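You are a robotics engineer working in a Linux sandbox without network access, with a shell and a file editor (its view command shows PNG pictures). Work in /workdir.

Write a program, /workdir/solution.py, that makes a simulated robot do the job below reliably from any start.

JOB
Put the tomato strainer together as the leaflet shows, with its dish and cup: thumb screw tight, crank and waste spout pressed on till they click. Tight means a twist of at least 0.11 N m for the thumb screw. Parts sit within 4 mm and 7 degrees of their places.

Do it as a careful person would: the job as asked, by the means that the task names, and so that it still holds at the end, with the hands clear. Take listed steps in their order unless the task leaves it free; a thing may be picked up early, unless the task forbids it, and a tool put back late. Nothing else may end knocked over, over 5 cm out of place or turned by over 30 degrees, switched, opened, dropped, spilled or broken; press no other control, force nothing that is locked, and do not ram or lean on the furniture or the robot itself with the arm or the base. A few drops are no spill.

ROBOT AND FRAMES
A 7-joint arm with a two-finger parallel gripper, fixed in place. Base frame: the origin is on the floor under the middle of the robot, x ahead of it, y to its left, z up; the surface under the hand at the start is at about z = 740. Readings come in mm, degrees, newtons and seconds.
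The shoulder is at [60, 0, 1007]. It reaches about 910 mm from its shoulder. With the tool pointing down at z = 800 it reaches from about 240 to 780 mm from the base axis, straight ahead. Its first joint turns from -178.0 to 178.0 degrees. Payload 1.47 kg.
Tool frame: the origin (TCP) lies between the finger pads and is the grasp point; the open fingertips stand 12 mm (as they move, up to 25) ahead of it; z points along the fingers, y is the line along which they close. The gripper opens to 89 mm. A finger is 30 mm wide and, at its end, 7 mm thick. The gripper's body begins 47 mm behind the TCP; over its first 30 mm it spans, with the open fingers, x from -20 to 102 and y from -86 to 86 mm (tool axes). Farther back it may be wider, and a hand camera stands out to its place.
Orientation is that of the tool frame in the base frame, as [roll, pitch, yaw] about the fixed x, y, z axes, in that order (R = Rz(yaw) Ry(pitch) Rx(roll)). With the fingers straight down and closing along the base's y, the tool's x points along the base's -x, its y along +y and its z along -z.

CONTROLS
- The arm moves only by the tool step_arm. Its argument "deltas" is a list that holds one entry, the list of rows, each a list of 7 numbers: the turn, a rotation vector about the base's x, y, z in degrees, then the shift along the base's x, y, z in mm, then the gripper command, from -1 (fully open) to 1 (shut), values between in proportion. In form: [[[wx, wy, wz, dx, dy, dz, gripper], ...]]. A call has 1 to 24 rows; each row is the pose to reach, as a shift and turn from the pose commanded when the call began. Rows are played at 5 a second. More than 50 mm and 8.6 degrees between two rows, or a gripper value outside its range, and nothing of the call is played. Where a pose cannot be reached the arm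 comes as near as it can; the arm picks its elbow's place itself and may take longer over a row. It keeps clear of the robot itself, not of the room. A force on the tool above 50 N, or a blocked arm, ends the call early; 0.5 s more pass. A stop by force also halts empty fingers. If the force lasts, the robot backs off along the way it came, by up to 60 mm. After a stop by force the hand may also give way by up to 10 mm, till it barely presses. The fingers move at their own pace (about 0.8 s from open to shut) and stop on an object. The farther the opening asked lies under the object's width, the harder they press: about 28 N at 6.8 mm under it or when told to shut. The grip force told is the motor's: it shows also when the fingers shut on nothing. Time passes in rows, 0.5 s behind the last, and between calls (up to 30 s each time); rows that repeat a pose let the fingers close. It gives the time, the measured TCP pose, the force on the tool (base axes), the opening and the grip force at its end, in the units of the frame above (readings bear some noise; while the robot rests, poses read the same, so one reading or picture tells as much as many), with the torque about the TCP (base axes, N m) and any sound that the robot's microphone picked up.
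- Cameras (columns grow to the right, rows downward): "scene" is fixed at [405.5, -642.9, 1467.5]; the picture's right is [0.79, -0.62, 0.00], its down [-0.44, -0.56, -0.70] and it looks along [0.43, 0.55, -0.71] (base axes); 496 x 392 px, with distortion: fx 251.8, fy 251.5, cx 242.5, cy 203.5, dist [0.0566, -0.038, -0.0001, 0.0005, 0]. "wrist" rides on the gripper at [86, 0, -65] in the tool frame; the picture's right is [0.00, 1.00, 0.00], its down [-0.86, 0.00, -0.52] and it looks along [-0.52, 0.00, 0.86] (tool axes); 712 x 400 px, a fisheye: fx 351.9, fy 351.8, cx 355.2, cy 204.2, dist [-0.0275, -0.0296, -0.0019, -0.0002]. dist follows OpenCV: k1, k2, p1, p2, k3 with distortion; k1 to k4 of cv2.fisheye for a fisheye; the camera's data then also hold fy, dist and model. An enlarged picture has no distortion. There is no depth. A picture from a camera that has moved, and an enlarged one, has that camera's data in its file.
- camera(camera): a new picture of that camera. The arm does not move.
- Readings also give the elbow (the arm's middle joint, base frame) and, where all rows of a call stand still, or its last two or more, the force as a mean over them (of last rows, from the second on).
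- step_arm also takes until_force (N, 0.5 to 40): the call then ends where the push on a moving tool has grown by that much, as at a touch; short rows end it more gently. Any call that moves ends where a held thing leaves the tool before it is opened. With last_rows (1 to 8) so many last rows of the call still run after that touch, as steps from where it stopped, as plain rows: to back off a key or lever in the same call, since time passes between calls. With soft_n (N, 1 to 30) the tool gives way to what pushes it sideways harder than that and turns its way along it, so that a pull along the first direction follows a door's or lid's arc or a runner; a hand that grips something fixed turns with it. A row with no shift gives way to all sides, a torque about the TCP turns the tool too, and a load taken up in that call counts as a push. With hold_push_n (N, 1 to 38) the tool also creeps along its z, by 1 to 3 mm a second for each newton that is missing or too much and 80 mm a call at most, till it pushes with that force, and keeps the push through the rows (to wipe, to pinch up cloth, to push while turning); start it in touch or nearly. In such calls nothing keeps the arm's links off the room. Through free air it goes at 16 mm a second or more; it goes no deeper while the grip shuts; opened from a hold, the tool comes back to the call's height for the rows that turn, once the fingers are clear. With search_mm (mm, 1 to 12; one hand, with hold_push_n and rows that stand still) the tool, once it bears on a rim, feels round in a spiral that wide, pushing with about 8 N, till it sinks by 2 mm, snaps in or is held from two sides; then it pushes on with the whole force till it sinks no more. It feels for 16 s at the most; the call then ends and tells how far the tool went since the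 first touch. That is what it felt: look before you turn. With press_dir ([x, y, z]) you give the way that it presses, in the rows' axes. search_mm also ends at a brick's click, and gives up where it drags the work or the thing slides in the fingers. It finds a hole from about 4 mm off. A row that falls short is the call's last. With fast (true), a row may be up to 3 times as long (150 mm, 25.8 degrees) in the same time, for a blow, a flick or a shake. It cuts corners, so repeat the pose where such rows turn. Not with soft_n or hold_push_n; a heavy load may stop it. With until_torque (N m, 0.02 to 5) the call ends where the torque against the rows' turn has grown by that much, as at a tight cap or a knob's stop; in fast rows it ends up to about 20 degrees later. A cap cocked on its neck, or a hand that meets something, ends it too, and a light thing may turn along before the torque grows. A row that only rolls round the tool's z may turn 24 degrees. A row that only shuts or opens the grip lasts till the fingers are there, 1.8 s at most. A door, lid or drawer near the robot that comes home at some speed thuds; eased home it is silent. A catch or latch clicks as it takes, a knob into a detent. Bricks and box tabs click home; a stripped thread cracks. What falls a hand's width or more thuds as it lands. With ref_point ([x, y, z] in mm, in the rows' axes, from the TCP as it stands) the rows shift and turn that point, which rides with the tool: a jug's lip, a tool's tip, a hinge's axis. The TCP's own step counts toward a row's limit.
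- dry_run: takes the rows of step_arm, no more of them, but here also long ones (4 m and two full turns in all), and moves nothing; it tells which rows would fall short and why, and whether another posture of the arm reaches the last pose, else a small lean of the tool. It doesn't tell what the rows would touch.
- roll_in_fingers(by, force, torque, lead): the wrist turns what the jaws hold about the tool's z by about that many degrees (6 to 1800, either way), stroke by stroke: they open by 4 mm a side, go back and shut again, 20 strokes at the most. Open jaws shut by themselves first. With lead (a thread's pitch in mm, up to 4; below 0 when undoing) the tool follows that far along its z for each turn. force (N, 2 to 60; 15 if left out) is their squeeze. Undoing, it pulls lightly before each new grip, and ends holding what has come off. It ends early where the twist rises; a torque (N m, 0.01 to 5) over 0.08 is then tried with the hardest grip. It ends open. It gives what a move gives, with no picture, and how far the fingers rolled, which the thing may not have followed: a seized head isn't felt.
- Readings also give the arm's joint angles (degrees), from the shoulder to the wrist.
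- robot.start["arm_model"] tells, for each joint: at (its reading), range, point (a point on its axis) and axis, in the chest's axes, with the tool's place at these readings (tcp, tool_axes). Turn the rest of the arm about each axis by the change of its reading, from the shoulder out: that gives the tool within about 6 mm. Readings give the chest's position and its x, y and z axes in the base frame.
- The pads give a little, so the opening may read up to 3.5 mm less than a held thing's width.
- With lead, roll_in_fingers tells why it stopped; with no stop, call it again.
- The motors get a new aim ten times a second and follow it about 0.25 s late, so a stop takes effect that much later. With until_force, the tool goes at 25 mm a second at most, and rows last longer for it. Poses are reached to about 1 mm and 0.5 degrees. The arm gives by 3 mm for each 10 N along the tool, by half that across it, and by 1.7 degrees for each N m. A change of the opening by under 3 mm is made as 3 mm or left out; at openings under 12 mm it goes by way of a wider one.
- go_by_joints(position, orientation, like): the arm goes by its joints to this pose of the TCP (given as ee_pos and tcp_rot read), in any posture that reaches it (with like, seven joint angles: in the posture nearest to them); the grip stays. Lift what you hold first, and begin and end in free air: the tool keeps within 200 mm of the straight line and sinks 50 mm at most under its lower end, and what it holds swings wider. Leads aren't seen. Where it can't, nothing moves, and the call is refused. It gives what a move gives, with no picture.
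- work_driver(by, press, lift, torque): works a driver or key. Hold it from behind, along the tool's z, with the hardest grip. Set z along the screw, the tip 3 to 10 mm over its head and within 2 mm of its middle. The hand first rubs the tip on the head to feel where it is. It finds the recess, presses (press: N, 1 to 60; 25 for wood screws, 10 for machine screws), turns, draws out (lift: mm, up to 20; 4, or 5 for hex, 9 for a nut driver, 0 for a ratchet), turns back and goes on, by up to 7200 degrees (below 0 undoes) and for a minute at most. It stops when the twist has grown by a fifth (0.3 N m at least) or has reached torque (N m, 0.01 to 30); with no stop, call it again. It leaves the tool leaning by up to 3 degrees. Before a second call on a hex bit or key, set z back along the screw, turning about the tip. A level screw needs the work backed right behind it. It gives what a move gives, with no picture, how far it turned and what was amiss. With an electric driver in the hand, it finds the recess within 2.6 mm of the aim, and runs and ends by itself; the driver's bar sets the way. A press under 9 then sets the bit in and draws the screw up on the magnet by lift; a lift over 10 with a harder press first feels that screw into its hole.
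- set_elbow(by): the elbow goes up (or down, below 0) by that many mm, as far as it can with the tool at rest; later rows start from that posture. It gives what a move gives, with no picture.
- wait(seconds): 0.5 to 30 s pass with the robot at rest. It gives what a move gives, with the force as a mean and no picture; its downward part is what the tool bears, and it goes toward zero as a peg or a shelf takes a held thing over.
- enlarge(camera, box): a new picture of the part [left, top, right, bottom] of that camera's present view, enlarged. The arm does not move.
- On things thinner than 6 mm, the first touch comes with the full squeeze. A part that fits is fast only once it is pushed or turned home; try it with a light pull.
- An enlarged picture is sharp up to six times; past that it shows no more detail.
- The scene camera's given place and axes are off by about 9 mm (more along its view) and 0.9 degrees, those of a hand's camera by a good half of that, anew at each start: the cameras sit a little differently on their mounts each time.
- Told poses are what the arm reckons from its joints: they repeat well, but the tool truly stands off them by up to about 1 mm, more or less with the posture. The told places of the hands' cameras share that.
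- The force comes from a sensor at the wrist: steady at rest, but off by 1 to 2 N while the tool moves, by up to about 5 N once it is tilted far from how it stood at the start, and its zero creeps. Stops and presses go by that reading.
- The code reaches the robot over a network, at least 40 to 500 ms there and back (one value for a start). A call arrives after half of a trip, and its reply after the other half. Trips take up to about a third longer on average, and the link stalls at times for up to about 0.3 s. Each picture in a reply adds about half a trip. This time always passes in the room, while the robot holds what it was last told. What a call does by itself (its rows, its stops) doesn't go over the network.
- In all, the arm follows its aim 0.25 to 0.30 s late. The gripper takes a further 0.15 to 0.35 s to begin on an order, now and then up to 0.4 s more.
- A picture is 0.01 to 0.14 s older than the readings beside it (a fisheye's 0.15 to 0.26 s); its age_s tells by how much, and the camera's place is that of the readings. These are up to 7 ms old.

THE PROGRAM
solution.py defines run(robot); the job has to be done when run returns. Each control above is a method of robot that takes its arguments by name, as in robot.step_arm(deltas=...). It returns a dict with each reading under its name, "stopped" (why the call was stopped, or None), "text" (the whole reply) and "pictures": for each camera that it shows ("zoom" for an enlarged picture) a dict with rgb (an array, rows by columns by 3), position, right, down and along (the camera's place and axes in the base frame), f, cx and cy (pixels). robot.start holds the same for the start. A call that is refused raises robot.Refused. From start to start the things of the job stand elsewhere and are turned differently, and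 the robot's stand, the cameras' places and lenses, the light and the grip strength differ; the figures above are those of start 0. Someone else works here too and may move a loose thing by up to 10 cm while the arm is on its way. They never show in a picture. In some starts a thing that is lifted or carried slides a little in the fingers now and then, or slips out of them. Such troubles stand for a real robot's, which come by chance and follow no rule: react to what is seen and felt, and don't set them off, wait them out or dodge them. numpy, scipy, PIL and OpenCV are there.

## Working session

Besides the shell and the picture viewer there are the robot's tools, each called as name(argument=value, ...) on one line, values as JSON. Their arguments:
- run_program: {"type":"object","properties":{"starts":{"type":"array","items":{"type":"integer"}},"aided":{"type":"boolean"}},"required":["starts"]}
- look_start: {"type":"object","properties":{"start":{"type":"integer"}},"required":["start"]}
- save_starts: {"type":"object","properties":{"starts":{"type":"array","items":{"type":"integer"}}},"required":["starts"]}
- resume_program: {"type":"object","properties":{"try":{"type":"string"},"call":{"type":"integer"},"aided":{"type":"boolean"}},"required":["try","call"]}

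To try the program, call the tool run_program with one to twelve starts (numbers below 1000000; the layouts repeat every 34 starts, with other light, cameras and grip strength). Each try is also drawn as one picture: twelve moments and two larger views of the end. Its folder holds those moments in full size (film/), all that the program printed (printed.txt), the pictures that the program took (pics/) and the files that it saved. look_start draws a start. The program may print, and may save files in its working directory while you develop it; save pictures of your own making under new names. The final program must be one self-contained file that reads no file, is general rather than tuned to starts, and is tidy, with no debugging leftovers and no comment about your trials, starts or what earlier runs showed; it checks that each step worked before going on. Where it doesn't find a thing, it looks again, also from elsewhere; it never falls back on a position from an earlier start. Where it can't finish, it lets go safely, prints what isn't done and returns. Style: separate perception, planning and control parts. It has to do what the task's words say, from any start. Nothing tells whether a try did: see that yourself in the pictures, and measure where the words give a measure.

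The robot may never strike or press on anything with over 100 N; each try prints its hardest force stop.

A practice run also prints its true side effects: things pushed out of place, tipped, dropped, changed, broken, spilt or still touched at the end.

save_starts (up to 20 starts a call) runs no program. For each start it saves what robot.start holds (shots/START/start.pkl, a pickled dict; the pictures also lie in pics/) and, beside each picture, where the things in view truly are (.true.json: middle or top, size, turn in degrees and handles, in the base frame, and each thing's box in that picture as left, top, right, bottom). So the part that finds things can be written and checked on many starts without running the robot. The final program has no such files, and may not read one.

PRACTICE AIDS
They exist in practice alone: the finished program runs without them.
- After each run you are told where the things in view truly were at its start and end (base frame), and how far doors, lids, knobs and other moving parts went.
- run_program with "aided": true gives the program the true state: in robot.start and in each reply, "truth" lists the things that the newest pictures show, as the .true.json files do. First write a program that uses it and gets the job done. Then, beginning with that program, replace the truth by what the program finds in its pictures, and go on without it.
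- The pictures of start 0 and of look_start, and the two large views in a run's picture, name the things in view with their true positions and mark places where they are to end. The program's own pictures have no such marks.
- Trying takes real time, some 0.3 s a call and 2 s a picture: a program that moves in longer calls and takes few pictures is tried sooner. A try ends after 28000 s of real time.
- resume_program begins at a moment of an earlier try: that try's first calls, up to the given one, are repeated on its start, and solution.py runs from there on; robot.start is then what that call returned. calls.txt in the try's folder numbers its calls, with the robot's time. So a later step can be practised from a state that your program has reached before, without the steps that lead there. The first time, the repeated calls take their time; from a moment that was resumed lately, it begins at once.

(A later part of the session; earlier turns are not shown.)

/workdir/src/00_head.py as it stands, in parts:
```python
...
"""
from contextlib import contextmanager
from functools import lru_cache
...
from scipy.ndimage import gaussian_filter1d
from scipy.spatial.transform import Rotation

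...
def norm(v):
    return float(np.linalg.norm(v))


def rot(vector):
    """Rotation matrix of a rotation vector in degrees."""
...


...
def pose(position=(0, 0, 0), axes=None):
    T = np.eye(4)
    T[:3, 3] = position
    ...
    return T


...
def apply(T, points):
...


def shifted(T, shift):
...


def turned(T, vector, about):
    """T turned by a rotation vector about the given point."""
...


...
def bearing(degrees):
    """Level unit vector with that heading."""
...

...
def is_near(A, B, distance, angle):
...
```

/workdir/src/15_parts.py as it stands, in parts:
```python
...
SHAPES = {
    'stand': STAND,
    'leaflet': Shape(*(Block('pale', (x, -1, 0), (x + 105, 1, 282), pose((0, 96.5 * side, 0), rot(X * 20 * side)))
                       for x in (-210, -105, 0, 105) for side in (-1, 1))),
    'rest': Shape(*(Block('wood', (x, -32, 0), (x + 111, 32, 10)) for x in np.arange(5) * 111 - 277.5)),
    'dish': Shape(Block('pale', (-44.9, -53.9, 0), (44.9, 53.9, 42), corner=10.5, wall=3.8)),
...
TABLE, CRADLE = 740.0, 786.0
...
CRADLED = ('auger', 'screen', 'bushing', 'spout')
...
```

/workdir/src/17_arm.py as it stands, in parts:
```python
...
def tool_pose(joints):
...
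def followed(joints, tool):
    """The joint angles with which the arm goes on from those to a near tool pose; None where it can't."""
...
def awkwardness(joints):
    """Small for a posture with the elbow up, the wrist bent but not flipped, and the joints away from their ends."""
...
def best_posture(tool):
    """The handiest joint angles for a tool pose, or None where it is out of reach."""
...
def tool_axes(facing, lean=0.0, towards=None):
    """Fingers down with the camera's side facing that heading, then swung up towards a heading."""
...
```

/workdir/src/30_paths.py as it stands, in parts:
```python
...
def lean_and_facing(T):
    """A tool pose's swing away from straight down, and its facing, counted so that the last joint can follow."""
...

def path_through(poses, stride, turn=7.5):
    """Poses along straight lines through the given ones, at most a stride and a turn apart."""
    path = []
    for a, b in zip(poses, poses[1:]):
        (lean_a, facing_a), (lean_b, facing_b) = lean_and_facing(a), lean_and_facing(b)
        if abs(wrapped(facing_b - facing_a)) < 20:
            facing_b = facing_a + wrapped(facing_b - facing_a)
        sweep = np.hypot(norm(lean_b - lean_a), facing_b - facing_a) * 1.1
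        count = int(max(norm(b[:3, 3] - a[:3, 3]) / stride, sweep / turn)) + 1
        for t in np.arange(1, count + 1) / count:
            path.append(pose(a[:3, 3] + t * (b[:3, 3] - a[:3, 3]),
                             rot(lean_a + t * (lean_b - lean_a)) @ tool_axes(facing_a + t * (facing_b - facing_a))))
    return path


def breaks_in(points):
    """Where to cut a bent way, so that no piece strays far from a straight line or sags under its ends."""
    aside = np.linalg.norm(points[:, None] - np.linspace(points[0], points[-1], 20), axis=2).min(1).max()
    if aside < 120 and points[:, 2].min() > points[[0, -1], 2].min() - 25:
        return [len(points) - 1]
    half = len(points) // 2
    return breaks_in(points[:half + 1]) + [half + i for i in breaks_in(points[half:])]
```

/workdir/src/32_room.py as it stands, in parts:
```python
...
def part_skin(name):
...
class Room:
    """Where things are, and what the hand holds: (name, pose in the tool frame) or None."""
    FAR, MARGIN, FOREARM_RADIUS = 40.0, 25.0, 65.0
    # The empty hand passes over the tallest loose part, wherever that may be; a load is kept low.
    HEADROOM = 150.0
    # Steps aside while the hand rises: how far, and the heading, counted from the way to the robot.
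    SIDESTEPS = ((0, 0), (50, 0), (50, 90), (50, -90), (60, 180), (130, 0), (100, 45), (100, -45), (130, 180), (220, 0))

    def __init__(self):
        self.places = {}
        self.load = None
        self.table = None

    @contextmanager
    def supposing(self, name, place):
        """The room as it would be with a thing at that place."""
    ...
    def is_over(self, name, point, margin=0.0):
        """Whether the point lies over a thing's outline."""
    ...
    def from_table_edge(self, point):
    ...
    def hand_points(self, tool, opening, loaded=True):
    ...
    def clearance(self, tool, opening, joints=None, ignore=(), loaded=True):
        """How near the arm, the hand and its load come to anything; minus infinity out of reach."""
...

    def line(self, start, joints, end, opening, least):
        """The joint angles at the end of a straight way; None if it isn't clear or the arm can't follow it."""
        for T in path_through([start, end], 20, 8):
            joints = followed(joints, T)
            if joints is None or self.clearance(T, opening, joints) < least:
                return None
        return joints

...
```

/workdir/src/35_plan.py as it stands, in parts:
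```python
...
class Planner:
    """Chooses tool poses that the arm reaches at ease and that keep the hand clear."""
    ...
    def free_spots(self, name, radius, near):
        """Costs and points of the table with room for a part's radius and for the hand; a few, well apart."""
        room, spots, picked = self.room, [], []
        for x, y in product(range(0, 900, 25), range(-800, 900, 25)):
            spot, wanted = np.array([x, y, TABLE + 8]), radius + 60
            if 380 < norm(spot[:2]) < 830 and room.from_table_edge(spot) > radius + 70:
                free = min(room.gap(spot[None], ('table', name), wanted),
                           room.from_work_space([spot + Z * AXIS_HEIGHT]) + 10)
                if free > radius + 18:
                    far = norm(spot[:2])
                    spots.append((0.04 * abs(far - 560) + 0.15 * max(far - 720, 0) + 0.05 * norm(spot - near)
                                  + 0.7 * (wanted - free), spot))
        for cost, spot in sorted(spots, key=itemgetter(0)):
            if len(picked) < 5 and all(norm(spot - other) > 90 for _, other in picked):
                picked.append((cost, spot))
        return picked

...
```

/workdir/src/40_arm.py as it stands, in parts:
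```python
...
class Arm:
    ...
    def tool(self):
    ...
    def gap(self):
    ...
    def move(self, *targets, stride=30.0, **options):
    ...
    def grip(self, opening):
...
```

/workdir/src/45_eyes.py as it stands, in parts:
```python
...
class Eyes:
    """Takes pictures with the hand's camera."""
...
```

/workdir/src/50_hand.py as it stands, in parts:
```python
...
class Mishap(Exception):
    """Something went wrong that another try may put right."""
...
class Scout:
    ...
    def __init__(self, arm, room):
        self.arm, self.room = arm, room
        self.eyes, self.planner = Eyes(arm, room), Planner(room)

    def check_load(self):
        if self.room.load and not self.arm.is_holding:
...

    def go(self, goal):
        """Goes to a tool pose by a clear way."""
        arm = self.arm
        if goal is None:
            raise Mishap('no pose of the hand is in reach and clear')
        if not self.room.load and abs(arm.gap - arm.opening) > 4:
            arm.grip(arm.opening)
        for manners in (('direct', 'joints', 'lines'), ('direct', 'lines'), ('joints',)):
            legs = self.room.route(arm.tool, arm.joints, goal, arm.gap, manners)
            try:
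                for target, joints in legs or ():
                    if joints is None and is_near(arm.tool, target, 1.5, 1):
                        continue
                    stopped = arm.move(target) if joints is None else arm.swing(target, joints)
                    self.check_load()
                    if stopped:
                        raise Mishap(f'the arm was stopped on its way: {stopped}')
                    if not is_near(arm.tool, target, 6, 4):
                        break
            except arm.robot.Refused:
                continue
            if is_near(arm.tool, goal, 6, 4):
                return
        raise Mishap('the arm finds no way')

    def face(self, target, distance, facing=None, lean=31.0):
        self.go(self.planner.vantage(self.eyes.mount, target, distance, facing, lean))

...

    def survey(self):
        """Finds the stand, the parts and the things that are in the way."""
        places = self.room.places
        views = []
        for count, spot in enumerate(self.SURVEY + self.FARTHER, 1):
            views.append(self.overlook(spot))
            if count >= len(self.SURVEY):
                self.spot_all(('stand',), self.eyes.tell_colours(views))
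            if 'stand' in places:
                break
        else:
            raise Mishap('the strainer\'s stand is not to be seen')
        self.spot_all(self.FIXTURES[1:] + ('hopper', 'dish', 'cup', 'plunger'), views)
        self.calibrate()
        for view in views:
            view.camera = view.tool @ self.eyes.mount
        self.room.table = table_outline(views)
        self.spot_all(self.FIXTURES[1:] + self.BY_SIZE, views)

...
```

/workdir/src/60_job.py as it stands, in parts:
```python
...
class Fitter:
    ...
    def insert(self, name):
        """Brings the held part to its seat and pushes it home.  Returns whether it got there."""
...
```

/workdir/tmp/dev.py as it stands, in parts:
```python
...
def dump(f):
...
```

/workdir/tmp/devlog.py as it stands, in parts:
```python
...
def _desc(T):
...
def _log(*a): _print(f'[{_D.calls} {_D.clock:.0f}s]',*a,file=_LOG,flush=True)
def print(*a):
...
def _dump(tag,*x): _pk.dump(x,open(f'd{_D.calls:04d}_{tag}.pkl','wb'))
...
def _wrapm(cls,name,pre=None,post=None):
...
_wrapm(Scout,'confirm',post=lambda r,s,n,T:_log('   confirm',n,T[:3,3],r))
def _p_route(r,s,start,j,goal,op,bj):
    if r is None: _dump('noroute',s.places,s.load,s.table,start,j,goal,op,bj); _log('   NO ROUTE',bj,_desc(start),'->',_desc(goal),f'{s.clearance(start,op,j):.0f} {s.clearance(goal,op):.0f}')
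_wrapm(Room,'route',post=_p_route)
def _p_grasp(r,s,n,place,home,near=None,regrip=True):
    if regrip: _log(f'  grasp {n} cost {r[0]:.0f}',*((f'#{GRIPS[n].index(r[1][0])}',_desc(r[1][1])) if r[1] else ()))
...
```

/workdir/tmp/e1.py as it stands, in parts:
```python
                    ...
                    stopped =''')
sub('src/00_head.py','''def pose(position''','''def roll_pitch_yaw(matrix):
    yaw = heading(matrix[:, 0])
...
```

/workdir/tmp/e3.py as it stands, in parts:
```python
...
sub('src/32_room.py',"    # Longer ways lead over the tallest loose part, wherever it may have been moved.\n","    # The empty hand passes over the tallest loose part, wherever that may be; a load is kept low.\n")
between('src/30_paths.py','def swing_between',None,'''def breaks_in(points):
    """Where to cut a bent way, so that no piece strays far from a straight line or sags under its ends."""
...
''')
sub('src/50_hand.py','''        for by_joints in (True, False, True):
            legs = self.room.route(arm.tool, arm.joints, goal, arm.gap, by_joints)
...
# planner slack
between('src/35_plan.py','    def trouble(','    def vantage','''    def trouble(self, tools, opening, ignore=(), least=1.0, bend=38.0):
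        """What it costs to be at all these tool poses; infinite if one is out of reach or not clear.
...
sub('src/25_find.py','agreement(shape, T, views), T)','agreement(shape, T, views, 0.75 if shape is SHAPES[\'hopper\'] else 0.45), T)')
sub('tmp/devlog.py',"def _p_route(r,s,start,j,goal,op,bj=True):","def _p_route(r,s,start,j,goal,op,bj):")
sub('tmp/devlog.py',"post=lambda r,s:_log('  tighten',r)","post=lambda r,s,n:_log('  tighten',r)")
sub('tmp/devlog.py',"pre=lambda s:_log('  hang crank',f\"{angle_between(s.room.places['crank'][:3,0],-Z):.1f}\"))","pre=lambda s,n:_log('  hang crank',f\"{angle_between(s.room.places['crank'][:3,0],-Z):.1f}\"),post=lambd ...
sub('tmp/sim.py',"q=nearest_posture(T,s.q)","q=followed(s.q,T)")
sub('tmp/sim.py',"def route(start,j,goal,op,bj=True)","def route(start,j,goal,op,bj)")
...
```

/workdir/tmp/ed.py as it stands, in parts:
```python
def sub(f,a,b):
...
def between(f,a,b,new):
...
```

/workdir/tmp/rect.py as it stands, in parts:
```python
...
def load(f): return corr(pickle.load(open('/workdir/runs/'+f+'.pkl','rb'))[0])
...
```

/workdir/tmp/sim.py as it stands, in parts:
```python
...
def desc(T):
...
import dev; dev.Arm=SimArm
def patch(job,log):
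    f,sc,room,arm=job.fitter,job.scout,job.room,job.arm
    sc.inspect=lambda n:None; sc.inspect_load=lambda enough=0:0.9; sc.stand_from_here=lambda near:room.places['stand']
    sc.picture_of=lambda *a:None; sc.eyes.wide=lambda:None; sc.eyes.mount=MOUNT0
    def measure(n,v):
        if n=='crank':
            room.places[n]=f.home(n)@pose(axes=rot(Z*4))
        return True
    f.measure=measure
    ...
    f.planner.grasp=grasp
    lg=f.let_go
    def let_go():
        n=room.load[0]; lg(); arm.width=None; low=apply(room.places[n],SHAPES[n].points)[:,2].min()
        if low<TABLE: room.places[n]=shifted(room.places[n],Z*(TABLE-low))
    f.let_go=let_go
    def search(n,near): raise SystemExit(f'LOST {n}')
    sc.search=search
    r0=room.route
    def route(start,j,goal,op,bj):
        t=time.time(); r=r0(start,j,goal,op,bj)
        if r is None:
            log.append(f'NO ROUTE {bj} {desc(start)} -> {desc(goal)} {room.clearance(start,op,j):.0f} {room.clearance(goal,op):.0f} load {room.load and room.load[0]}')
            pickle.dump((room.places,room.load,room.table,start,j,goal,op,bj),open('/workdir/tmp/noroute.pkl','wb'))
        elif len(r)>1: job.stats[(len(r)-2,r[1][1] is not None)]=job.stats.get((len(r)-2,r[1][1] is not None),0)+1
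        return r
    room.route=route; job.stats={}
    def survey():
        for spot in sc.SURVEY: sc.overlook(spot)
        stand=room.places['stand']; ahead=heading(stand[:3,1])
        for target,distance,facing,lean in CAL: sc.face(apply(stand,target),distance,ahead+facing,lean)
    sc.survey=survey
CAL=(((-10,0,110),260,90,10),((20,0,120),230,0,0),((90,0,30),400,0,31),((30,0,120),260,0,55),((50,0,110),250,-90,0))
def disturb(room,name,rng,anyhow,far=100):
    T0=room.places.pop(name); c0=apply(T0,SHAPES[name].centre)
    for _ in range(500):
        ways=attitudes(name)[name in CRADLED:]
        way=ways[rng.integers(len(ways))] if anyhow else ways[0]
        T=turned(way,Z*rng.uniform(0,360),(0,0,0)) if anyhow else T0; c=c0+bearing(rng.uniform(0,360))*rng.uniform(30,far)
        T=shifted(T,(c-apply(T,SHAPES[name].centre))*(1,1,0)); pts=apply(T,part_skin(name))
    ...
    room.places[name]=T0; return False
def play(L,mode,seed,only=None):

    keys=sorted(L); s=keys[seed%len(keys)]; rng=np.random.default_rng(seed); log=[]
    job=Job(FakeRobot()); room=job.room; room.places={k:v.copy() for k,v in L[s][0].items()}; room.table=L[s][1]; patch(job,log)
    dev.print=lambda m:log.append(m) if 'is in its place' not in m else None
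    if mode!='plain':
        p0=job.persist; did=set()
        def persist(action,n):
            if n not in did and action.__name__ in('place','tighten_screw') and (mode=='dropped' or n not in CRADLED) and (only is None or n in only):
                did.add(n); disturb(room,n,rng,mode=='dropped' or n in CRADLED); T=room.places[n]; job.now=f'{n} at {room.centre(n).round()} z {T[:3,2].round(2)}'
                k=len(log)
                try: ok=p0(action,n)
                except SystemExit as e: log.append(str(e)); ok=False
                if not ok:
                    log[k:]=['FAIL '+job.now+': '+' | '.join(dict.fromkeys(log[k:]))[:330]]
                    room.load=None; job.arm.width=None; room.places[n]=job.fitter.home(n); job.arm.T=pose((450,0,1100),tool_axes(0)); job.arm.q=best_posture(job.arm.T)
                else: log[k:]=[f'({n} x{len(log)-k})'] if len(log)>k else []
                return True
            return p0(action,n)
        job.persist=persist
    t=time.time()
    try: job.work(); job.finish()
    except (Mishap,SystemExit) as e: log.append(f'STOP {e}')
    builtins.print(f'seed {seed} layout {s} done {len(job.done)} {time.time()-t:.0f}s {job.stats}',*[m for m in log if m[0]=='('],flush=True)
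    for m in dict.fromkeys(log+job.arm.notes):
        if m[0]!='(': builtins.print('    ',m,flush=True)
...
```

```bash
cd /workdir/tmp && cat ed.py && cp -r ../src ../src_bak25 && python3 - <<'E'
from ed import *
s=open('../src/32_room.py').read()
i=s.index('    def line(self, start')
s=s[:i].rstrip()+'\n\n\n'
s=s.replace('''    # The empty hand passes over the tallest loose part, wherever that may be; a load is kept low.
    HEADROOM = 150.0
    # Steps aside while the hand rises: how far, and the heading, counted from the way to the robot.
    SIDESTEPS = ((0, 0), (50, 0), (50, 90), (50, -90), (60, 180), (130, 0), (100, 45), (100, -45), (130, 180), (220, 0))
''','')
open('../src/32_room.py','w').write(s)
open('../src/33_route.py','w').write('''class Router:
    """Finds a clear way of the hand to a goal: the cheapest chain of legs between stations strewn round both ends.

    A leg is (pose, joint angles there, whether it is gone by the joints rather than straight).
    """
    STOP_COST, HEADROOM = 150.0, 150.0

    def __init__(self, room, start, joints, goal, opening, chance):
        self.room, self.opening, self.joints = room, opening, joints
        self.stations = [start, goal, *self.strewn(start, goal, chance)]
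        self.spots = np.array([coordinates(T) for T in self.stations])
        gaps = np.array([room.clearance(start, opening, joints), room.clearance(goal, opening)])
        self.least = np.minimum(gaps - 1, 0.7 * gaps)
        self.posture = lru_cache(None)(self.posture)

    def height(self, tool):
        return self.room.hand_points(tool, self.opening)[:, 2].min() - TABLE

    def strewn(self, start, goal, chance):
        """Poses over both ends, along the way that the joints would take, and at random in between."""
        steps = [0 * Z] + [60 * bearing(turn) for turn in range(0, 360, 90)]
        for end, lift, step in product((start, goal), (30, 65, 110, 160, 230), steps):
            yield shifted(end, Z * lift + step)
        for joints, lift in product(np.linspace(self.joints, best_posture(goal), 6)[1:-1], (0, 70, 150)):
            yield shifted(tool_pose(joints), Z * lift)
        a, b = coordinates(start), coordinates(goal)
        for count in range(130):
            position = a[:3] + chance.uniform(-0.1, 1.1) * (b - a)[:3] + chance.normal(0, 100, 3)
            turn = a[3:] + np.clip(chance.uniform(-0.3, 1.3), 0, 1) * (b - a)[3:]
            lean = turn[:2] + chance.normal(0, 22, 2) * (count % 4 == 0)
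            T = pose(position, rot((*lean, 0)) @ tool_axes(turn[2]))
            yield shifted(T, Z * (Room.MARGIN + 3 + 300 * chance.uniform() ** (2 if self.room.load else 1) - self.height(T)))

    def hazard(self, tool):
        """The empty hand does well to pass over all loose parts; a load, to stay low and well over the table."""
        if not self.room.load:
            return 1 + 3 * np.clip((self.HEADROOM - self.height(tool)) / 60, 0, 1)
        name, held = self.room.load
        points = apply(tool @ held, SHAPES[name].points)
        fall = max(points[:, 2].min() - TABLE, 0)
        return 1 + fall / 100 + 6 * fall / max(self.room.from_table_edge(points.mean(0)) + 10, 5)

    def is_clear(self, tool, joints):
        """Whether a pose keeps the margin, which narrows to the ends."""
        far = np.linalg.norm((self.spots[:2] - coordinates(tool)) * AS_LENGTH, axis=1)
        margin = min(Room.MARGIN, *(self.least + 0.12 * np.maximum(far - 25, 0)))
        return joints is not None and tool[2, 2] < 0.5 and self.room.clearance(tool, self.opening, joints) >= margin

    def posture(self, station):
        joints = best_posture(self.stations[station])
        return joints if self.is_clear(self.stations[station], joints) else None

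    def line(self, start, joints, end):
        """The leg of a straight way, or None if it isn't clear or the arm can't follow it."""
        steps = []
        for T in path_through([start, end], 20, 6):
            joints = followed(joints, T)
            if joints is None:
                return None
            steps.append((T, joints))
        return [(end, joints, False)] if all(self.is_clear(*step) for step in middle_first(steps)) else None

    def swing(self, start, end):
        """The legs of a way by the joints, each as direct as the robot wants it; None if it isn't clear."""
        angles = np.linspace(start, end, int(np.abs((end - start) * (3, 3, 2, 2, 1, 1, 0.7)).max() / 7) + 3)
        steps = [(tool_pose(joints), joints) for joints in angles]
        if not all(self.is_clear(*step) for step in middle_first(steps[1:-1])):
            return None
        return [(*steps[i], True) for i in breaks_in(np.array([T[:3, 3] for T, _ in steps]))]

    def way(self, swinging, strain):
        """A list of legs, or None.  strain: how much more awkward than need be the arm may arrive."""
        hazards = np.array([self.hazard(T) for T in self.stations])
        lengths = np.linalg.norm((self.spots[:, None] - self.spots) * AS_LENGTH, axis=2)
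        costs = lengths * (hazards[:, None] + hazards) / 2 + self.STOP_COST
        limit = awkwardness(best_posture(self.stations[1])) + strain

        @lru_cache(None)
        def legs(chain):
            """The legs along a chain of stations; its first link that fails is struck off."""
            before = legs(chain[:-1]) if len(chain) > 2 else [(self.stations[0], self.joints, False)]
            if before is None:
                return None
            (a, b), (start, joints, _) = chain[-2:], before[-1]
            if swinging and not (min(a, b) < 2 and is_near(start, self.stations[b], 240, 30)):
                more = self.swing(joints, self.posture(b))
            else:
                more = self.line(start, joints, self.stations[b])
            if more is None or (b == 1 and awkwardness(more[-1][1]) > limit):
                costs[a, b] = np.inf
                return None
            return before + more

        for _ in range(700):
            chain = cheapest_chain(costs)
            blocked = [station for station in chain[1:] if self.posture(station) is None]
            costs[:, blocked] = np.inf
            if not chain or (not blocked and legs(chain)):
                return legs(chain)[1:] if chain else None
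        return None


''')
sub('30_paths.py','''def path_through(''','''AS_LENGTH = np.array([1, 1, 1, 4, 4, 4])


def coordinates(T):
    """A tool pose's position, lean and facing."""
    lean, facing = lean_and_facing(T)
    return np.r_[T[:3, 3], lean[:2], facing]


def path_through(''')
s=open('../src/30_paths.py').read().rstrip()+'''


def middle_first(steps):
    return sorted(steps[::4], key=lambda step: norm((step[0] - steps[len(steps) // 2][0])[:3, 3])) + [
        step for i, step in enumerate(steps) if i % 4]


def cheapest_chain(costs):
    """The stations from the first to the second by the cheapest links; empty if they aren't linked."""
    before, chain = dijkstra(costs, indices=0, return_predecessors=True)[1], [1]
    while chain[0] > 0:
        chain.insert(0, int(before[chain[0]]))
    return tuple(chain) if chain[0] == 0 else ()


'''
open('../src/30_paths.py','w').write(s)
sub('00_head.py','from scipy.spatial','from scipy.sparse.csgraph import dijkstra\nfrom scipy.spatial')
between('50_hand.py','    def go(self, goal):','    def face(','''    def go(self, goal):
        """Goes to a tool pose by a clear way; with a load, if it can, by straight lines."""
        arm, room = self.arm, self.room
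        if goal is None or best_posture(goal) is None:
            raise Mishap('no pose of the hand is in reach and clear')
        if not room.load and abs(arm.gap - arm.opening) > 4:
            arm.grip(arm.opening)
        manners = ((False, 50), (True, 40)) if room.load else ((True, 40), (False, 50))
        for swinging, strain in 2 * (*manners, (False, np.inf)):
            legs = Router(room, arm.tool, arm.joints, goal, arm.gap, self.chance).way(swinging, strain)
            with suppress(arm.robot.Refused):
                if legs and all(self.go_along(*leg) for leg in legs):
                    return
        raise Mishap('the arm finds no way')

    def go_along(self, target, joints, by_joints):
        """Goes one leg of a way.  Returns whether the arm has arrived as foreseen."""
        arm = self.arm
        stopped = arm.swing(target, joints) if by_joints else arm.move(target)
        self.check_load()
        if stopped:
            raise Mishap(f'the arm was stopped on its way: {stopped}')
        return is_near(arm.tool, target, 6, 4) and np.abs(arm.joints - joints).max() < 30

''')
sub('50_hand.py','''Eyes(arm, room), Planner(room)
''','''Eyes(arm, room), Planner(room)
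        self.chance = np.random.default_rng(0)
''')
sub('00_head.py','from contextlib import contextmanager','from contextlib import contextmanager, suppress')
E
cat dev.py | head -30
```

```text
def sub(f,a,b):
    f='/workdir/'+f; s=open(f).read(); assert s.count(a)==1,(f,a[:60],s.count(a)); open(f,'w').write(s.replace(a,b))
def between(f,a,b,new):
    f='/workdir/'+f; s=open(f).read(); i=s.index(a); j=s.index(b,i+1) if b else len(s); open(f,'w').write(s[:i]+new+s[j:])
import glob,pickle,sys,time,os,json
sys.path.insert(0,'/workdir/tmp')
from mont import mont
for f in sorted(glob.glob('/workdir/src/*.py')): exec(compile(open(f).read(),f,'exec'))
np.set_printoptions(precision=2,suppress=True,linewidth=200)
def loadv(f,mount=np.eye(4)): return View(pickle.load(open('/workdir/runs/'+f+'.pkl','rb'))[0],mount)
def overlay(v,items,crop=True,size=640):
    im=v.rgb[:,:,::-1].copy(); allp=[]
    for sh,T in items:
        p,_=sh.edges(T,v.eye,4/v.scale_at(apply(T,sh.centre))); 
        for c,pl in v.covers:
            if c is not sh: p=p[~c.hides(pl,p,v.eye)]
        u=v.project(p); allp.append(u[v.holds(u)])
    u=np.vstack(allp)
    if not len(u): return im
    lo=np.maximum(u.min(0)-25,0).astype(int); hi=np.minimum(u.max(0)+25,v.size).astype(int)
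    if not crop: lo=np.zeros(2,int); hi=v.size
    s=size/max(hi-lo); im=cv2.resize(im[lo[1]:hi[1],lo[0]:hi[0]],None,fx=s,fy=s,interpolation=cv2.INTER_CUBIC)
    for q in (u-lo+0.5)*s-0.5: cv2.circle(im,(int(q[0]*16),int(q[1]*16)),10,(255,0,255),-1,cv2.LINE_AA,4)
    return im
def six(T): return np.r_[T[:3,3],rotvec(T[:3,:3])]

def unslim(d):
    v=View.__new__(View); v.__dict__.update(d); v.rgb=cv2.imdecode(d['png'],1)
    lab=cv2.cvtColor(v.rgb.astype(np.float32)/255,cv2.COLOR_RGB2Lab); v.lab=cv2.GaussianBlur(lab*np.float32((1,1.6,1.6)),(0,0),0.7)
    v.covers=[(hand_shape(d['gap']),v.tool)]+[(SHAPES[n],T) for n,T in d['covers']]; return v
def dump(f):
    g,vs,r=pickle.load(open(f,'rb')); return g,[unslim(v) for v in vs],rTraceback (most recent call last):
  File "<stdin>", line 114, in <module>
  File "/workdir/tmp/ed.py", line 2, in sub
    f='/workdir/'+f; s=open(f).read(); assert s.count(a)==1,(f,a[:60],s.count(a)); open(f,'w').write(s.replace(a,b))
                       ~~~~^^^
FileNotFoundError: [Errno 2] No such file or directory: '/workdir/30_paths.py'
```

```bash
cd /workdir/tmp && sed -i "s#f='/workdir/'+f;#f='/workdir/'+('src/' if f[0].isdigit() else '')+f;#" ed.py && python3 - <<'E'
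from ed import *
sub('30_paths.py','''def path_through(''','''AS_LENGTH = np.array([1, 1, 1, 4, 4, 4])


def coordinates(T):
    """A tool pose's position, lean and facing."""
    lean, facing = lean_and_facing(T)
    return np.r_[T[:3, 3], lean[:2], facing]


def path_through(''')
s=open('../src/30_paths.py').read().rstrip()+'''


def coarse_first(steps):
    return steps[4::8] + steps[::8] + steps[2::4] + steps[1::2]


def cheapest_chain(costs):
    """The stations from the first to the second by the cheapest links; empty if they aren't linked."""
    before, chain = dijkstra(costs, indices=0, return_predecessors=True)[1], [1]
    while chain[0] > 0:
        chain.insert(0, int(before[chain[0]]))
    return tuple(chain) if chain[0] == 0 else ()


'''
open('../src/30_paths.py','w').write(s)
s=open('../src/33_route.py').read().replace('middle_first','coarse_first'); open('../src/33_route.py','w').write(s)
sub('00_head.py','from scipy.spatial','from scipy.sparse.csgraph import dijkstra\nfrom scipy.spatial')
between('50_hand.py','    def go(self, goal):','    def face(','''    def go(self, goal):
        """Goes to a tool pose by a clear way; with a load, if it can, by straight lines."""
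        arm, room = self.arm, self.room
        if goal is None or best_posture(goal) is None:
            raise Mishap('no pose of the hand is in reach and clear')
        if not room.load and abs(arm.gap - arm.opening) > 4:
            arm.grip(arm.opening)
        manners = ((False, 50), (True, 40)) if room.load else ((True, 40), (False, 50))
        for swinging, strain in 2 * (*manners, (False, np.inf)):
            legs = Router(room, arm.tool, arm.joints, goal, arm.gap, self.chance).way(swinging, strain)
            with suppress(arm.robot.Refused):
                if legs and all(self.go_along(*leg) for leg in legs):
                    return
        raise Mishap('the arm finds no way')

    def go_along(self, target, joints, by_joints):
        """Goes one leg of a way.  Returns whether the arm has arrived as foreseen."""
        arm = self.arm
        stopped = arm.swing(target, joints) if by_joints else arm.move(target)
        self.check_load()
        if stopped:
            raise Mishap(f'the arm was stopped on its way: {stopped}')
        return is_near(arm.tool, target, 6, 4) and np.abs(arm.joints - joints).max() < 30

''')
sub('50_hand.py','''Eyes(arm, room), Planner(room)
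''','''Eyes(arm, room), Planner(room)
        self.chance = np.random.default_rng(0)
''')
sub('00_head.py','from contextlib import contextmanager','from contextlib import contextmanager, suppress')
E
cat > r2.py <<'E'
from sim import *
for f in sys.argv[1:]:
  room=Room(); room.places,room.load,room.table,start,j,goal,op,bj=pickle.load(open(f,'rb'))
  print(desc(start),j.round(),desc(goal),best_posture(goal).round())
  for seed in range(2):
    for m in ((False,50),(True,40)):
        t=time.time(); r=Router(room,start,j,goal,op,np.random.default_rng(seed)).way(*m); print(m,f'{time.time()-t:.1f}s')
        for T,q,s in r or (): print('   ',desc(T),q.round(),s,round(room.clearance(T,op,q)))
E
OMP_NUM_THREADS=1 python3 r2.py ../runs/025_start3/d0253_noroute.pkl
```

```text
[478. 330. 886.] lean 40>16 face 15 [ 51.  18.   6. 121. 107. -28. -76.] [558. 321. 886.] lean 0>-90 face -0 [36. 28. -3. 93.  2. 60. 32.]
(False, 50) 4.3s
(True, 40) 0.1s
    [543. 472. 934.] lean 41>66 face 18 [ 43.  23.   1. 106.  51.  18. -19.] True 40
    [558. 321. 886.] lean 0>-90 face -0 [36. 28. -3. 93.  2. 60. 32.] True 31
(False, 50) 4.4s
(True, 40) 0.1s
    [543. 472. 934.] lean 41>66 face 18 [ 43.  23.   1. 106.  51.  18. -19.] True 40
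    [558. 321. 886.] lean 0>-90 face -0 [36. 28. -3. 93.  2. 60. 32.] True 31
```

```bash
cd /workdir/tmp && cat > r3.py <<'E'
from sim import *
room=Room(); room.places,room.load,room.table,start,j,goal,op,bj=pickle.load(open('../runs/025_start3/d0253_noroute.pkl','rb'))
q=j; g=best_posture(goal); print(awkwardness(g))
for a in np.linspace(j,g,21)[1:]:
    T=tool_pose(a); q=followed(q,T)
    print(desc(T),a.round(),q if q is None else (q.round(),awkwardness(q).round()))
    if q is None: break
r=Router(room,start,j,goal,op,np.random.default_rng(0)).way(False,np.inf)
for T,q,s in r or (): print('   ',desc(T),q.round(),s,round(room.clearance(T,op,q)),awkwardness(q))
E
OMP_NUM_THREADS=1 python3 r3.py
```

```text
[2.91]
[496. 352. 895.] lean 42>22 face 15 [ 50.  18.   6. 119. 102. -24. -70.] (array([ 51.,  18.,   5., 119., 103., -23., -71.]), array([19.]))
[510. 373. 903.] lean 44>28 face 15 [ 49.  19.   5. 118.  97. -19. -65.] (array([ 51.,  19.,   3., 117.,  99., -19., -67.]), array([20.]))
[521. 393. 911.] lean 45>34 face 15 [ 49.  19.   5. 117.  91. -15. -60.] (array([ 51.,  19.,   2., 115.,  98., -14., -66.]), array([22.]))
[530. 411. 919.] lean 46>39 face 15 [ 48.  20.   4. 115.  86. -10. -54.] (array([ 49.,  20.,   4., 112.,  98., -10., -67.]), array([24.]))
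[537. 428. 925.] lean 47>44 face 16 [ 47.  20.   4. 114.  81.  -6. -49.] (array([ 43.,  21.,   9., 112.,  88.,  -8., -58.]), array([28.]))
[541. 442. 930.] lean 47>48 face 16 [ 46.  21.   3. 112.  75.  -2. -43.] (array([ 45.,  21.,   5., 112.,  76.,  -2., -44.]), array([26.]))
[544. 454. 934.] lean 47>53 face 17 [ 46.  21.   3. 111.  70.   3. -38.] (array([ 46.,  21.,   2., 111.,  70.,   3., -38.]), array([23.]))
[545. 463. 936.] lean 46>57 face 17 [ 45.  22.   2. 110.  65.   7. -33.] (array([ 47.,  22.,   0., 109.,  66.,   8., -34.]), array([19.]))
[545. 469. 937.] lean 45>61 face 18 [ 44.  22.   2. 108.  60.  11. -27.] (array([ 48.,  22.,  -2., 108.,  62.,  13., -29.]), array([17.]))
[544. 472. 936.] lean 43>64 face 18 [ 43.  23.   1. 107.  54.  16. -22.] (array([ 48.,  23.,  -4., 106.,  58.,  17., -24.]), array([15.]))
[543. 472. 933.] lean 40>68 face 18 [ 43.  23.   1. 105.  49.  20. -17.] (array([ 49.,  24.,  -6., 105.,  54.,  22., -19.]), array([14.]))
[542. 469. 928.] lean 37>71 face 17 [ 42.  24.   0. 104.  44.  25. -11.] (array([ 50.,  24.,  -8., 103.,  49.,  27., -14.]), array([13.]))
[541. 462. 923.] lean 34>74 face 17 [ 41.  24.  -0. 103.  38.  29.  -6.] (array([ 50.,  25., -11., 102.,  45.,  31., -10.]), array([15.]))
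[540. 451. 917.] lean 30>76 face 15 [ 40.  25.  -1. 101.  33.  33.  -0.] (array([ 51.,  25., -13., 101.,  41.,  36.,  -5.]), array([16.]))
[541. 437. 910.] lean 26>78 face 14 [ 40.  25.  -1. 100.  28.  38.   5.] (array([ 52.,  26., -15.,  99.,  37.,  40.,  -0.]), array([17.]))
[542. 420. 904.] lean 21>80 face 12 [39. 26. -1. 99. 23. 42. 10.] (array([ 52.,  27., -18.,  98.,  32.,  45.,   5.]), array([18.]))
[545. 400. 897.] lean 16>82 face 10 [38. 26. -2. 97. 17. 46. 16.] (array([ 53.,  28., -20.,  96.,  28.,  49.,   9.]), array([20.]))
[548. 376. 892.] lean 11>84 face 7 [37. 27. -2. 96. 12. 51. 21.] (array([ 54.,  29., -23.,  95.,  24.,  53.,  14.]), array([21.]))
[552. 350. 888.] lean 5>85 face 4 [36. 27. -3. 94.  7. 55. 27.] (array([ 55.,  30., -25.,  94.,  20.,  57.,  19.]), array([23.]))
[558. 321. 886.] lean 0>-90 face -0 [36. 28. -3. 93.  2. 60. 32.] (array([ 56.,  31., -28.,  93.,  16.,  61.,  23.]), array([25.]))
```

```bash
cd /workdir/tmp && python3 - <<'E'
from ed import *
sub('33_route.py','''    A leg is (pose, joint angles there, whether it is gone by the joints rather than straight).
''','''    A leg is (the poses to go through, the joint angles at the last, whether the joints lead).  It is
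    a line, a curve such as evenly turning joints would draw, or a swing of the joints themselves.
''')
between('33_route.py','    def line(self','    def way(self','''    def tracked(self, joints, poses):
        """The leg through the poses, as a list; None if it isn't clear or the arm can't follow it."""
        steps = []
        for T in path_through([tool_pose(joints), *poses], 20, 6):
            joints = followed(joints, T)
            if joints is None:
                return None
            steps.append((T, joints))
        return [(poses, joints, False)] if all(self.is_clear(*step) for step in coarse_first(steps)) else None

    def line(self, joints, station):
        return self.tracked(joints, [self.stations[station]])

    def curve(self, joints, station):
        poses = [tool_pose(angles) for angles in evenly(joints, self.posture(station))[1:-1:2]]
        return self.tracked(joints, poses + [self.stations[station]])

    def swing(self, joints, station):
        """Legs that are each as direct as the robot wants them; None if the way isn't clear."""
        steps = [(tool_pose(angles), angles) for angles in evenly(joints, self.posture(station))]
        if not all(self.is_clear(*step) for step in coarse_first(steps[1:-1])):
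            return None
        return [([steps[i][0]], steps[i][1], True) for i in breaks_in(np.array([T[:3, 3] for T, _ in steps]))]

''')
between('33_route.py','    def way(self',None,'''    def way(self, manner, strain):
        """A list of legs in that manner, or None.  strain: how much more awkward than need be the arm may arrive."""
        hazards = np.array([self.hazard(T) for T in self.stations])
        lengths = np.linalg.norm((self.spots[:, None] - self.spots) * AS_LENGTH, axis=2)
        costs = lengths * (hazards[:, None] + hazards) / 2 + self.STOP_COST
        limit = awkwardness(best_posture(self.stations[1])) + strain

        @lru_cache(None)
        def legs(chain):
            """The legs along a chain of stations; its first link that fails is struck off."""
            before = legs(chain[:-1]) if len(chain) > 2 else []
            if before is None:
                return None
            a, b = chain[-2:]
            is_step = min(a, b) < 2 and is_near(self.stations[a], self.stations[b], 240, 30)
            more = (Router.line if is_step else manner)(self, before[-1][1] if before else self.joints, b)
            if more is None or (b == 1 and awkwardness(more[-1][1]) > limit):
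                costs[a, b] = np.inf
                return None
            return before + more

        for _ in range(700):
            chain = cheapest_chain(costs)
            blocked = [station for station in chain[1:] if self.posture(station) is None]
            costs[:, blocked] = np.inf
            if not chain or (not blocked and legs(chain)):
                return legs(chain) if chain else None
        return None


''')
sub('30_paths.py','''def breaks_in(''','''def evenly(start, end):
    """Joint angles from the one set to the other, in steps that move the tool little."""
    return np.linspace(start, end, int(np.abs((end - start) * (3, 3, 2, 2, 1, 1, 0.7)).max() / 7) + 3)


def breaks_in(''')
sub('50_hand.py','''        manners = ((False, 50), (True, 40)) if room.load else ((True, 40), (False, 50))
        for swinging, strain in 2 * (*manners, (False, np.inf)):
            legs = Router(room, arm.tool, arm.joints, goal, arm.gap, self.chance).way(swinging, strain)
''','''        manners = (Router.line, Router.curve, Router.swing)[::1 if room.load else -1]
        for strain, manner in product((45, 60, np.inf), manners):
            legs = Router(room, arm.tool, arm.joints, goal, arm.gap, self.chance).way(manner, strain)
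''')
sub('50_hand.py','''    def go_along(self, target, joints, by_joints):''','''    def go_along(self, poses, joints, by_joints):''')
sub('50_hand.py','''        arm = self.arm
        stopped = arm.swing(target, joints) if by_joints else arm.move(target)
''','''        arm, target = self.arm, poses[-1]
        stopped = arm.swing(target, joints) if by_joints else arm.move(*poses)
''')
sub('tmp/r2.py','((False,50),(True,40))','((Router.line,45),(Router.curve,45),(Router.swing,45))')
sub('tmp/r2.py',"for T,q,s in r or (): print(","for P,q,s in r or (): T=P[-1]; print(len(P),")
between('tmp/sim.py','    r0=room.route','    def survey','''    job.stats={}
    def way(s,manner,strain):
        t=time.time(); r=WAY(s,manner,strain); start,goal=s.stations[:2]; job.rt+=time.time()-t
        if r is None:
            job.stats['no'+manner.__name__]=job.stats.get('no'+manner.__name__,0)+1
            if strain==np.inf:
                log.append(f'NO ROUTE {manner.__name__} {desc(start)} -> {desc(goal)} {s.least.round()} load {room.load and room.load[0]}')
                pickle.dump((room.places,room.load,room.table,start,s.joints,goal,s.opening,0),open('/workdir/tmp/noroute.pkl','wb'))
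        elif os.environ.get('V') and room.load:
            builtins.print('  ',room.load[0],manner.__name__,f'{time.time()-t:.1f}s',' > '.join(f"{apply(T@room.load[1],SHAPES[room.load[0]].centre).round()[:2]} h{s.height(T):.0f}" for T in [start]+[l[0][-1] for l in r]))
        return r
    Router.way=way; job.rt=0
''')
sub('tmp/sim.py','def patch(job,log):','WAY=Router.way\ndef patch(job,log):')
sub('tmp/sim.py','{job.stats}','route {job.rt:.0f}s {job.stats}')
between('tmp/devlog.py','def _p_route','def _p_grasp','''def _p_route(r,s,manner,strain):
    start,goal=s.stations[:2]
    if r is None: _dump('noroute',s.room.places,s.room.load,s.room.table,start,s.joints,goal,s.opening,0); _log('   NO ROUTE',manner.__name__,strain,_desc(start),'->',_desc(goal),s.least.round())
    elif s.room.load: _log('   carry',manner.__name__,' > '.join(f"{apply(T@s.room.load[1],SHAPES[s.room.load[0]].centre).round()[:2]} h{s.height(T):.0f}" for T in [start]+[l[0][-1] for l in r]))
_wrapm(Router,'way',post=_p_route)
''')
E
export OMP_NUM_THREADS=1; python3 r2.py ../runs/025_start3/d0253_noroute.pkl; V=1 python3 sim.py plain 5
```

```text
[478. 330. 886.] lean 40>16 face 15 [ 51.  18.   6. 121. 107. -28. -76.] [558. 321. 886.] lean 0>-90 face -0 [36. 28. -3. 93.  2. 60. 32.]
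(<function Router.line at 0x7f6acdc89620>, 45) 4.6s
(<function Router.curve at 0x7f6acdc896c0>, 45) 0.1s
1     [486. 322. 873.] lean 40>16 face 15 [ 52.  19.   4. 123. 101. -26. -70.] False 29
9     [558. 321. 886.] lean 0>-90 face -0 [ 57.  31. -30.  93.  17.  61.  22.] False 31
(<function Router.swing at 0x7f6acdc89760>, 45) 0.1s
1     [543. 472. 934.] lean 41>66 face 18 [ 43.  23.   1. 106.  51.  18. -19.] True 40
1     [558. 321. 886.] lean 0>-90 face -0 [36. 28. -3. 93.  2. 60. 32.] True 31
(<function Router.line at 0x7f6acdc89620>, 45) 4.7s
(<function Router.curve at 0x7f6acdc896c0>, 45) 0.2s
10     [551. 398. 821.] lean 12>15 face 4 [ 71.  40. -37.  98.  27.  41.  20.] False 34
1     [558. 321. 886.] lean 0>-90 face -0 [ 65.  34. -40.  92.  24.  63.  18.] False 31
(<function Router.swing at 0x7f6acdc89760>, 45) 0.1s
1     [543. 472. 934.] lean 41>66 face 18 [ 43.  23.   1. 106.  51.  18. -19.] True 40
1     [558. 321. 886.] lean 0>-90 face -0 [36. 28. -3. 93.  2. 60. 32.] True 31
   dish line 1.4s [ 710. -254.] h45 > [ 743. -161.] h57 > [698. -80.] h69 > [621. 145.] h59
   cup line 0.1s [624. -59.] h45 > [621.  57.] h65
   auger line 0.4s [477. 160.] h72 > [614.  74.] h148 > [621.  67.] h131
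   screen line 0.1s [472. -54.] h66 > [621.  46.] h125
   screw line 3.0s [630. 538.] h45 > [630. 478.] h110 > [739. 217.] h108 > [730.  53.] h37 > [ 600. -225.] h40
   screw line 0.3s [ 600. -225.] h45 > [ 641. -195.] h29 > [621. 206.] h143
   hopper line 0.0s [762. 419.] h45 > [625. 525.] h40
   bushing line 0.0s [482. 318.] h75 > [621. 358.] h134
   crank line 0.6s [425. 422.] h45 > [425. 362.] h75 > [654. 385.] h139
   spout line 0.2s [ 471. -178.] h73 > [570. -94.] h77 > [621.  73.] h132
   hopper line 1.3s [625. 525.] h45 > [663. 426.] h176 > [621. 269.] h185
   plunger line 2.6s [517. 456.] h45 > [658. 429.] h167 > [621. 329.] h283 > [621. 269.] h253
seed 5 layout 5 done 10 29s route 14s {}
     Trying again: the screw is not yet where it should be.
```

```bash
cd /workdir/tmp && python3 - <<'E'
from ed import *
sub('35_plan.py','0.05 * norm(spot - near)','0.1 * norm(spot - near)')
sub('tmp/sim.py','def play(L','''LOOSE=('block','hopper','dish','cup','crank','plunger','screw')
def synth(room,L,rng):
    stand=room.places['stand'][:3,3]
    for n in LOOSE: room.places.pop(n,None)
    for n in LOOSE:
        for _ in range(3000):
            P=L[rng.choice(sorted(L))][0]
            if n not in P: continue
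            c=apply(P[n],SHAPES[n].centre)
            if n=='screw' and P[n][0,3]-P['stand'][0,3]>250: continue
            c=c-P['stand'][:3,3]+stand+rng.normal(0,60 if n not in('block','crank') else 25,3)
            T=P[n] if n=='block' else turned(P[n],Z*(rng.normal(0,12) if n=='crank' else rng.uniform(0,360)),(0,0,0))
            T=shifted(T,(c-apply(T,SHAPES[n].centre))*(1,1,0)); pts=apply(T,part_skin(n))
            if 380<norm(c[:2])<(915 if n=='hopper' else 875) and room.gap(pts*(1,1,0)+Z*750,('table',))>(12 if n in('hopper','cup','crank') else 25) and room.gap(pts,('table',))>12 and min(room.from_table_edge(p) for p in pts[::9])>12 and not room.is_over('leaflet',c,20): room.places[n]=T; break
        else: raise SystemExit('no place for '+n)
def play(L''')
sub('tmp/sim.py',"    if mode!='plain':","    if mode=='synth' or os.environ.get('SYNTH'): synth(room,L,rng)\n    pickle.dump((room.places,room.table),open(f'/tmp/lay_{mode}{seed}.pkl','wb'))\n    if mode!='plain':")
sub('tmp/sim.py',"did.add(n); disturb(room,n,rng,mode=='dropped' or n in CRADLED); T=","did.add(n); mode=='synth' or disturb(room,n,rng,mode=='dropped' or n in CRADLED); T=")
sub('tmp/sim.py',"(mode=='dropped' or n not in CRADLED)","(mode!='moved' or n not in CRADLED)")
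sub('tmp/sim.py',"                k=len(log)\n","                k=len(log); keep=(dict(room.places),room.table,job.arm.T,job.arm.q)\n")
sub('tmp/sim.py',"                if not ok:\n","                if not ok:\n                    pickle.dump(keep,open(f'/tmp/fail_{mode}{seed}_{n}.pkl','wb'))\n")
E
export OMP_NUM_THREADS=1; (python3 sim.py synth $(seq 0 19) > o1.txt 2>&1 &  python3 sim.py synth $(seq 20 39) > o2.txt 2>&1 & sleep 570); cat o1.txt o2.txt | cut -c1-220
```

```text
seed 0 layout 0 done 10 34s route 16s {} (screw x1)
seed 1 layout 1 done 10 21s route 11s {}
seed 2 layout 2 done 10 20s route 11s {}
seed 3 layout 3 done 10 19s route 10s {}
seed 4 layout 4 done 10 22s route 9s {} (screw x1)
seed 5 layout 5 done 10 27s route 12s {} (screw x1)
seed 6 layout 6 done 10 18s route 9s {}
seed 7 layout 7 done 10 27s route 11s {} (screw x1)
seed 8 layout 8 done 10 24s route 11s {} (screw x1)
seed 9 layout 9 done 10 24s route 16s {}
seed 10 layout 10 done 10 25s route 15s {}
seed 11 layout 11 done 10 22s route 9s {} (screw x1)
seed 12 layout 12 done 10 21s route 12s {}
seed 13 layout 0 done 10 21s route 10s {}
seed 14 layout 1 done 10 28s route 14s {} (screw x1)
seed 15 layout 2 done 10 24s route 11s {} (screw x1)
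seed 16 layout 3 done 10 18s route 10s {}
seed 17 layout 4 done 10 24s route 12s {} (screw x1)
seed 18 layout 5 done 10 31s route 19s {} (crank x1)
seed 19 layout 6 done 10 19s route 10s {}
seed 20 layout 7 done 10 22s route 9s {} (screw x1)
seed 21 layout 8 done 10 23s route 11s {} (screw x1)
seed 22 layout 9 done 10 20s route 10s {}
seed 23 layout 10 done 10 28s route 13s {} (screw x1)
seed 24 layout 11 done 10 21s route 11s {}
seed 25 layout 12 done 10 21s route 11s {}
seed 26 layout 0 done 10 17s route 10s {}
seed 27 layout 1 done 10 17s route 8s {}
seed 28 layout 2 done 10 16s route 8s {}
     FAIL screw at [730. 359. 752.] z [0.67 0.74 0.  ]: Trying again: there is no way to grip the screw. | LOST screw
seed 29 layout 3 done 10 21s route 11s {}
seed 30 layout 4 done 10 19s route 11s {}
seed 31 layout 5 done 10 31s route 17s {} (screw x1)
seed 32 layout 6 done 10 26s route 12s {} (screw x1)
seed 33 layout 7 done 10 23s route 12s {}
seed 34 layout 8 done 10 21s route 11s {}
seed 35 layout 9 done 10 16s route 8s {}
     FAIL screw at [671. 422. 752.] z [0.98 0.2  0.  ]: Trying again: there is no way to grip the screw. | LOST screw
seed 36 layout 10 done 10 15s route 9s {}
     FAIL screw at [838. 113. 752.] z [-0.2   0.98  0.  ]: Trying again: there is no way to grip the screw. | LOST screw
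seed 37 layout 11 done 10 22s route 12s {}
seed 38 layout 12 done 10 24s route 12s {}
seed 39 layout 0 done 10 22s route 11s {} (screw x1)
```

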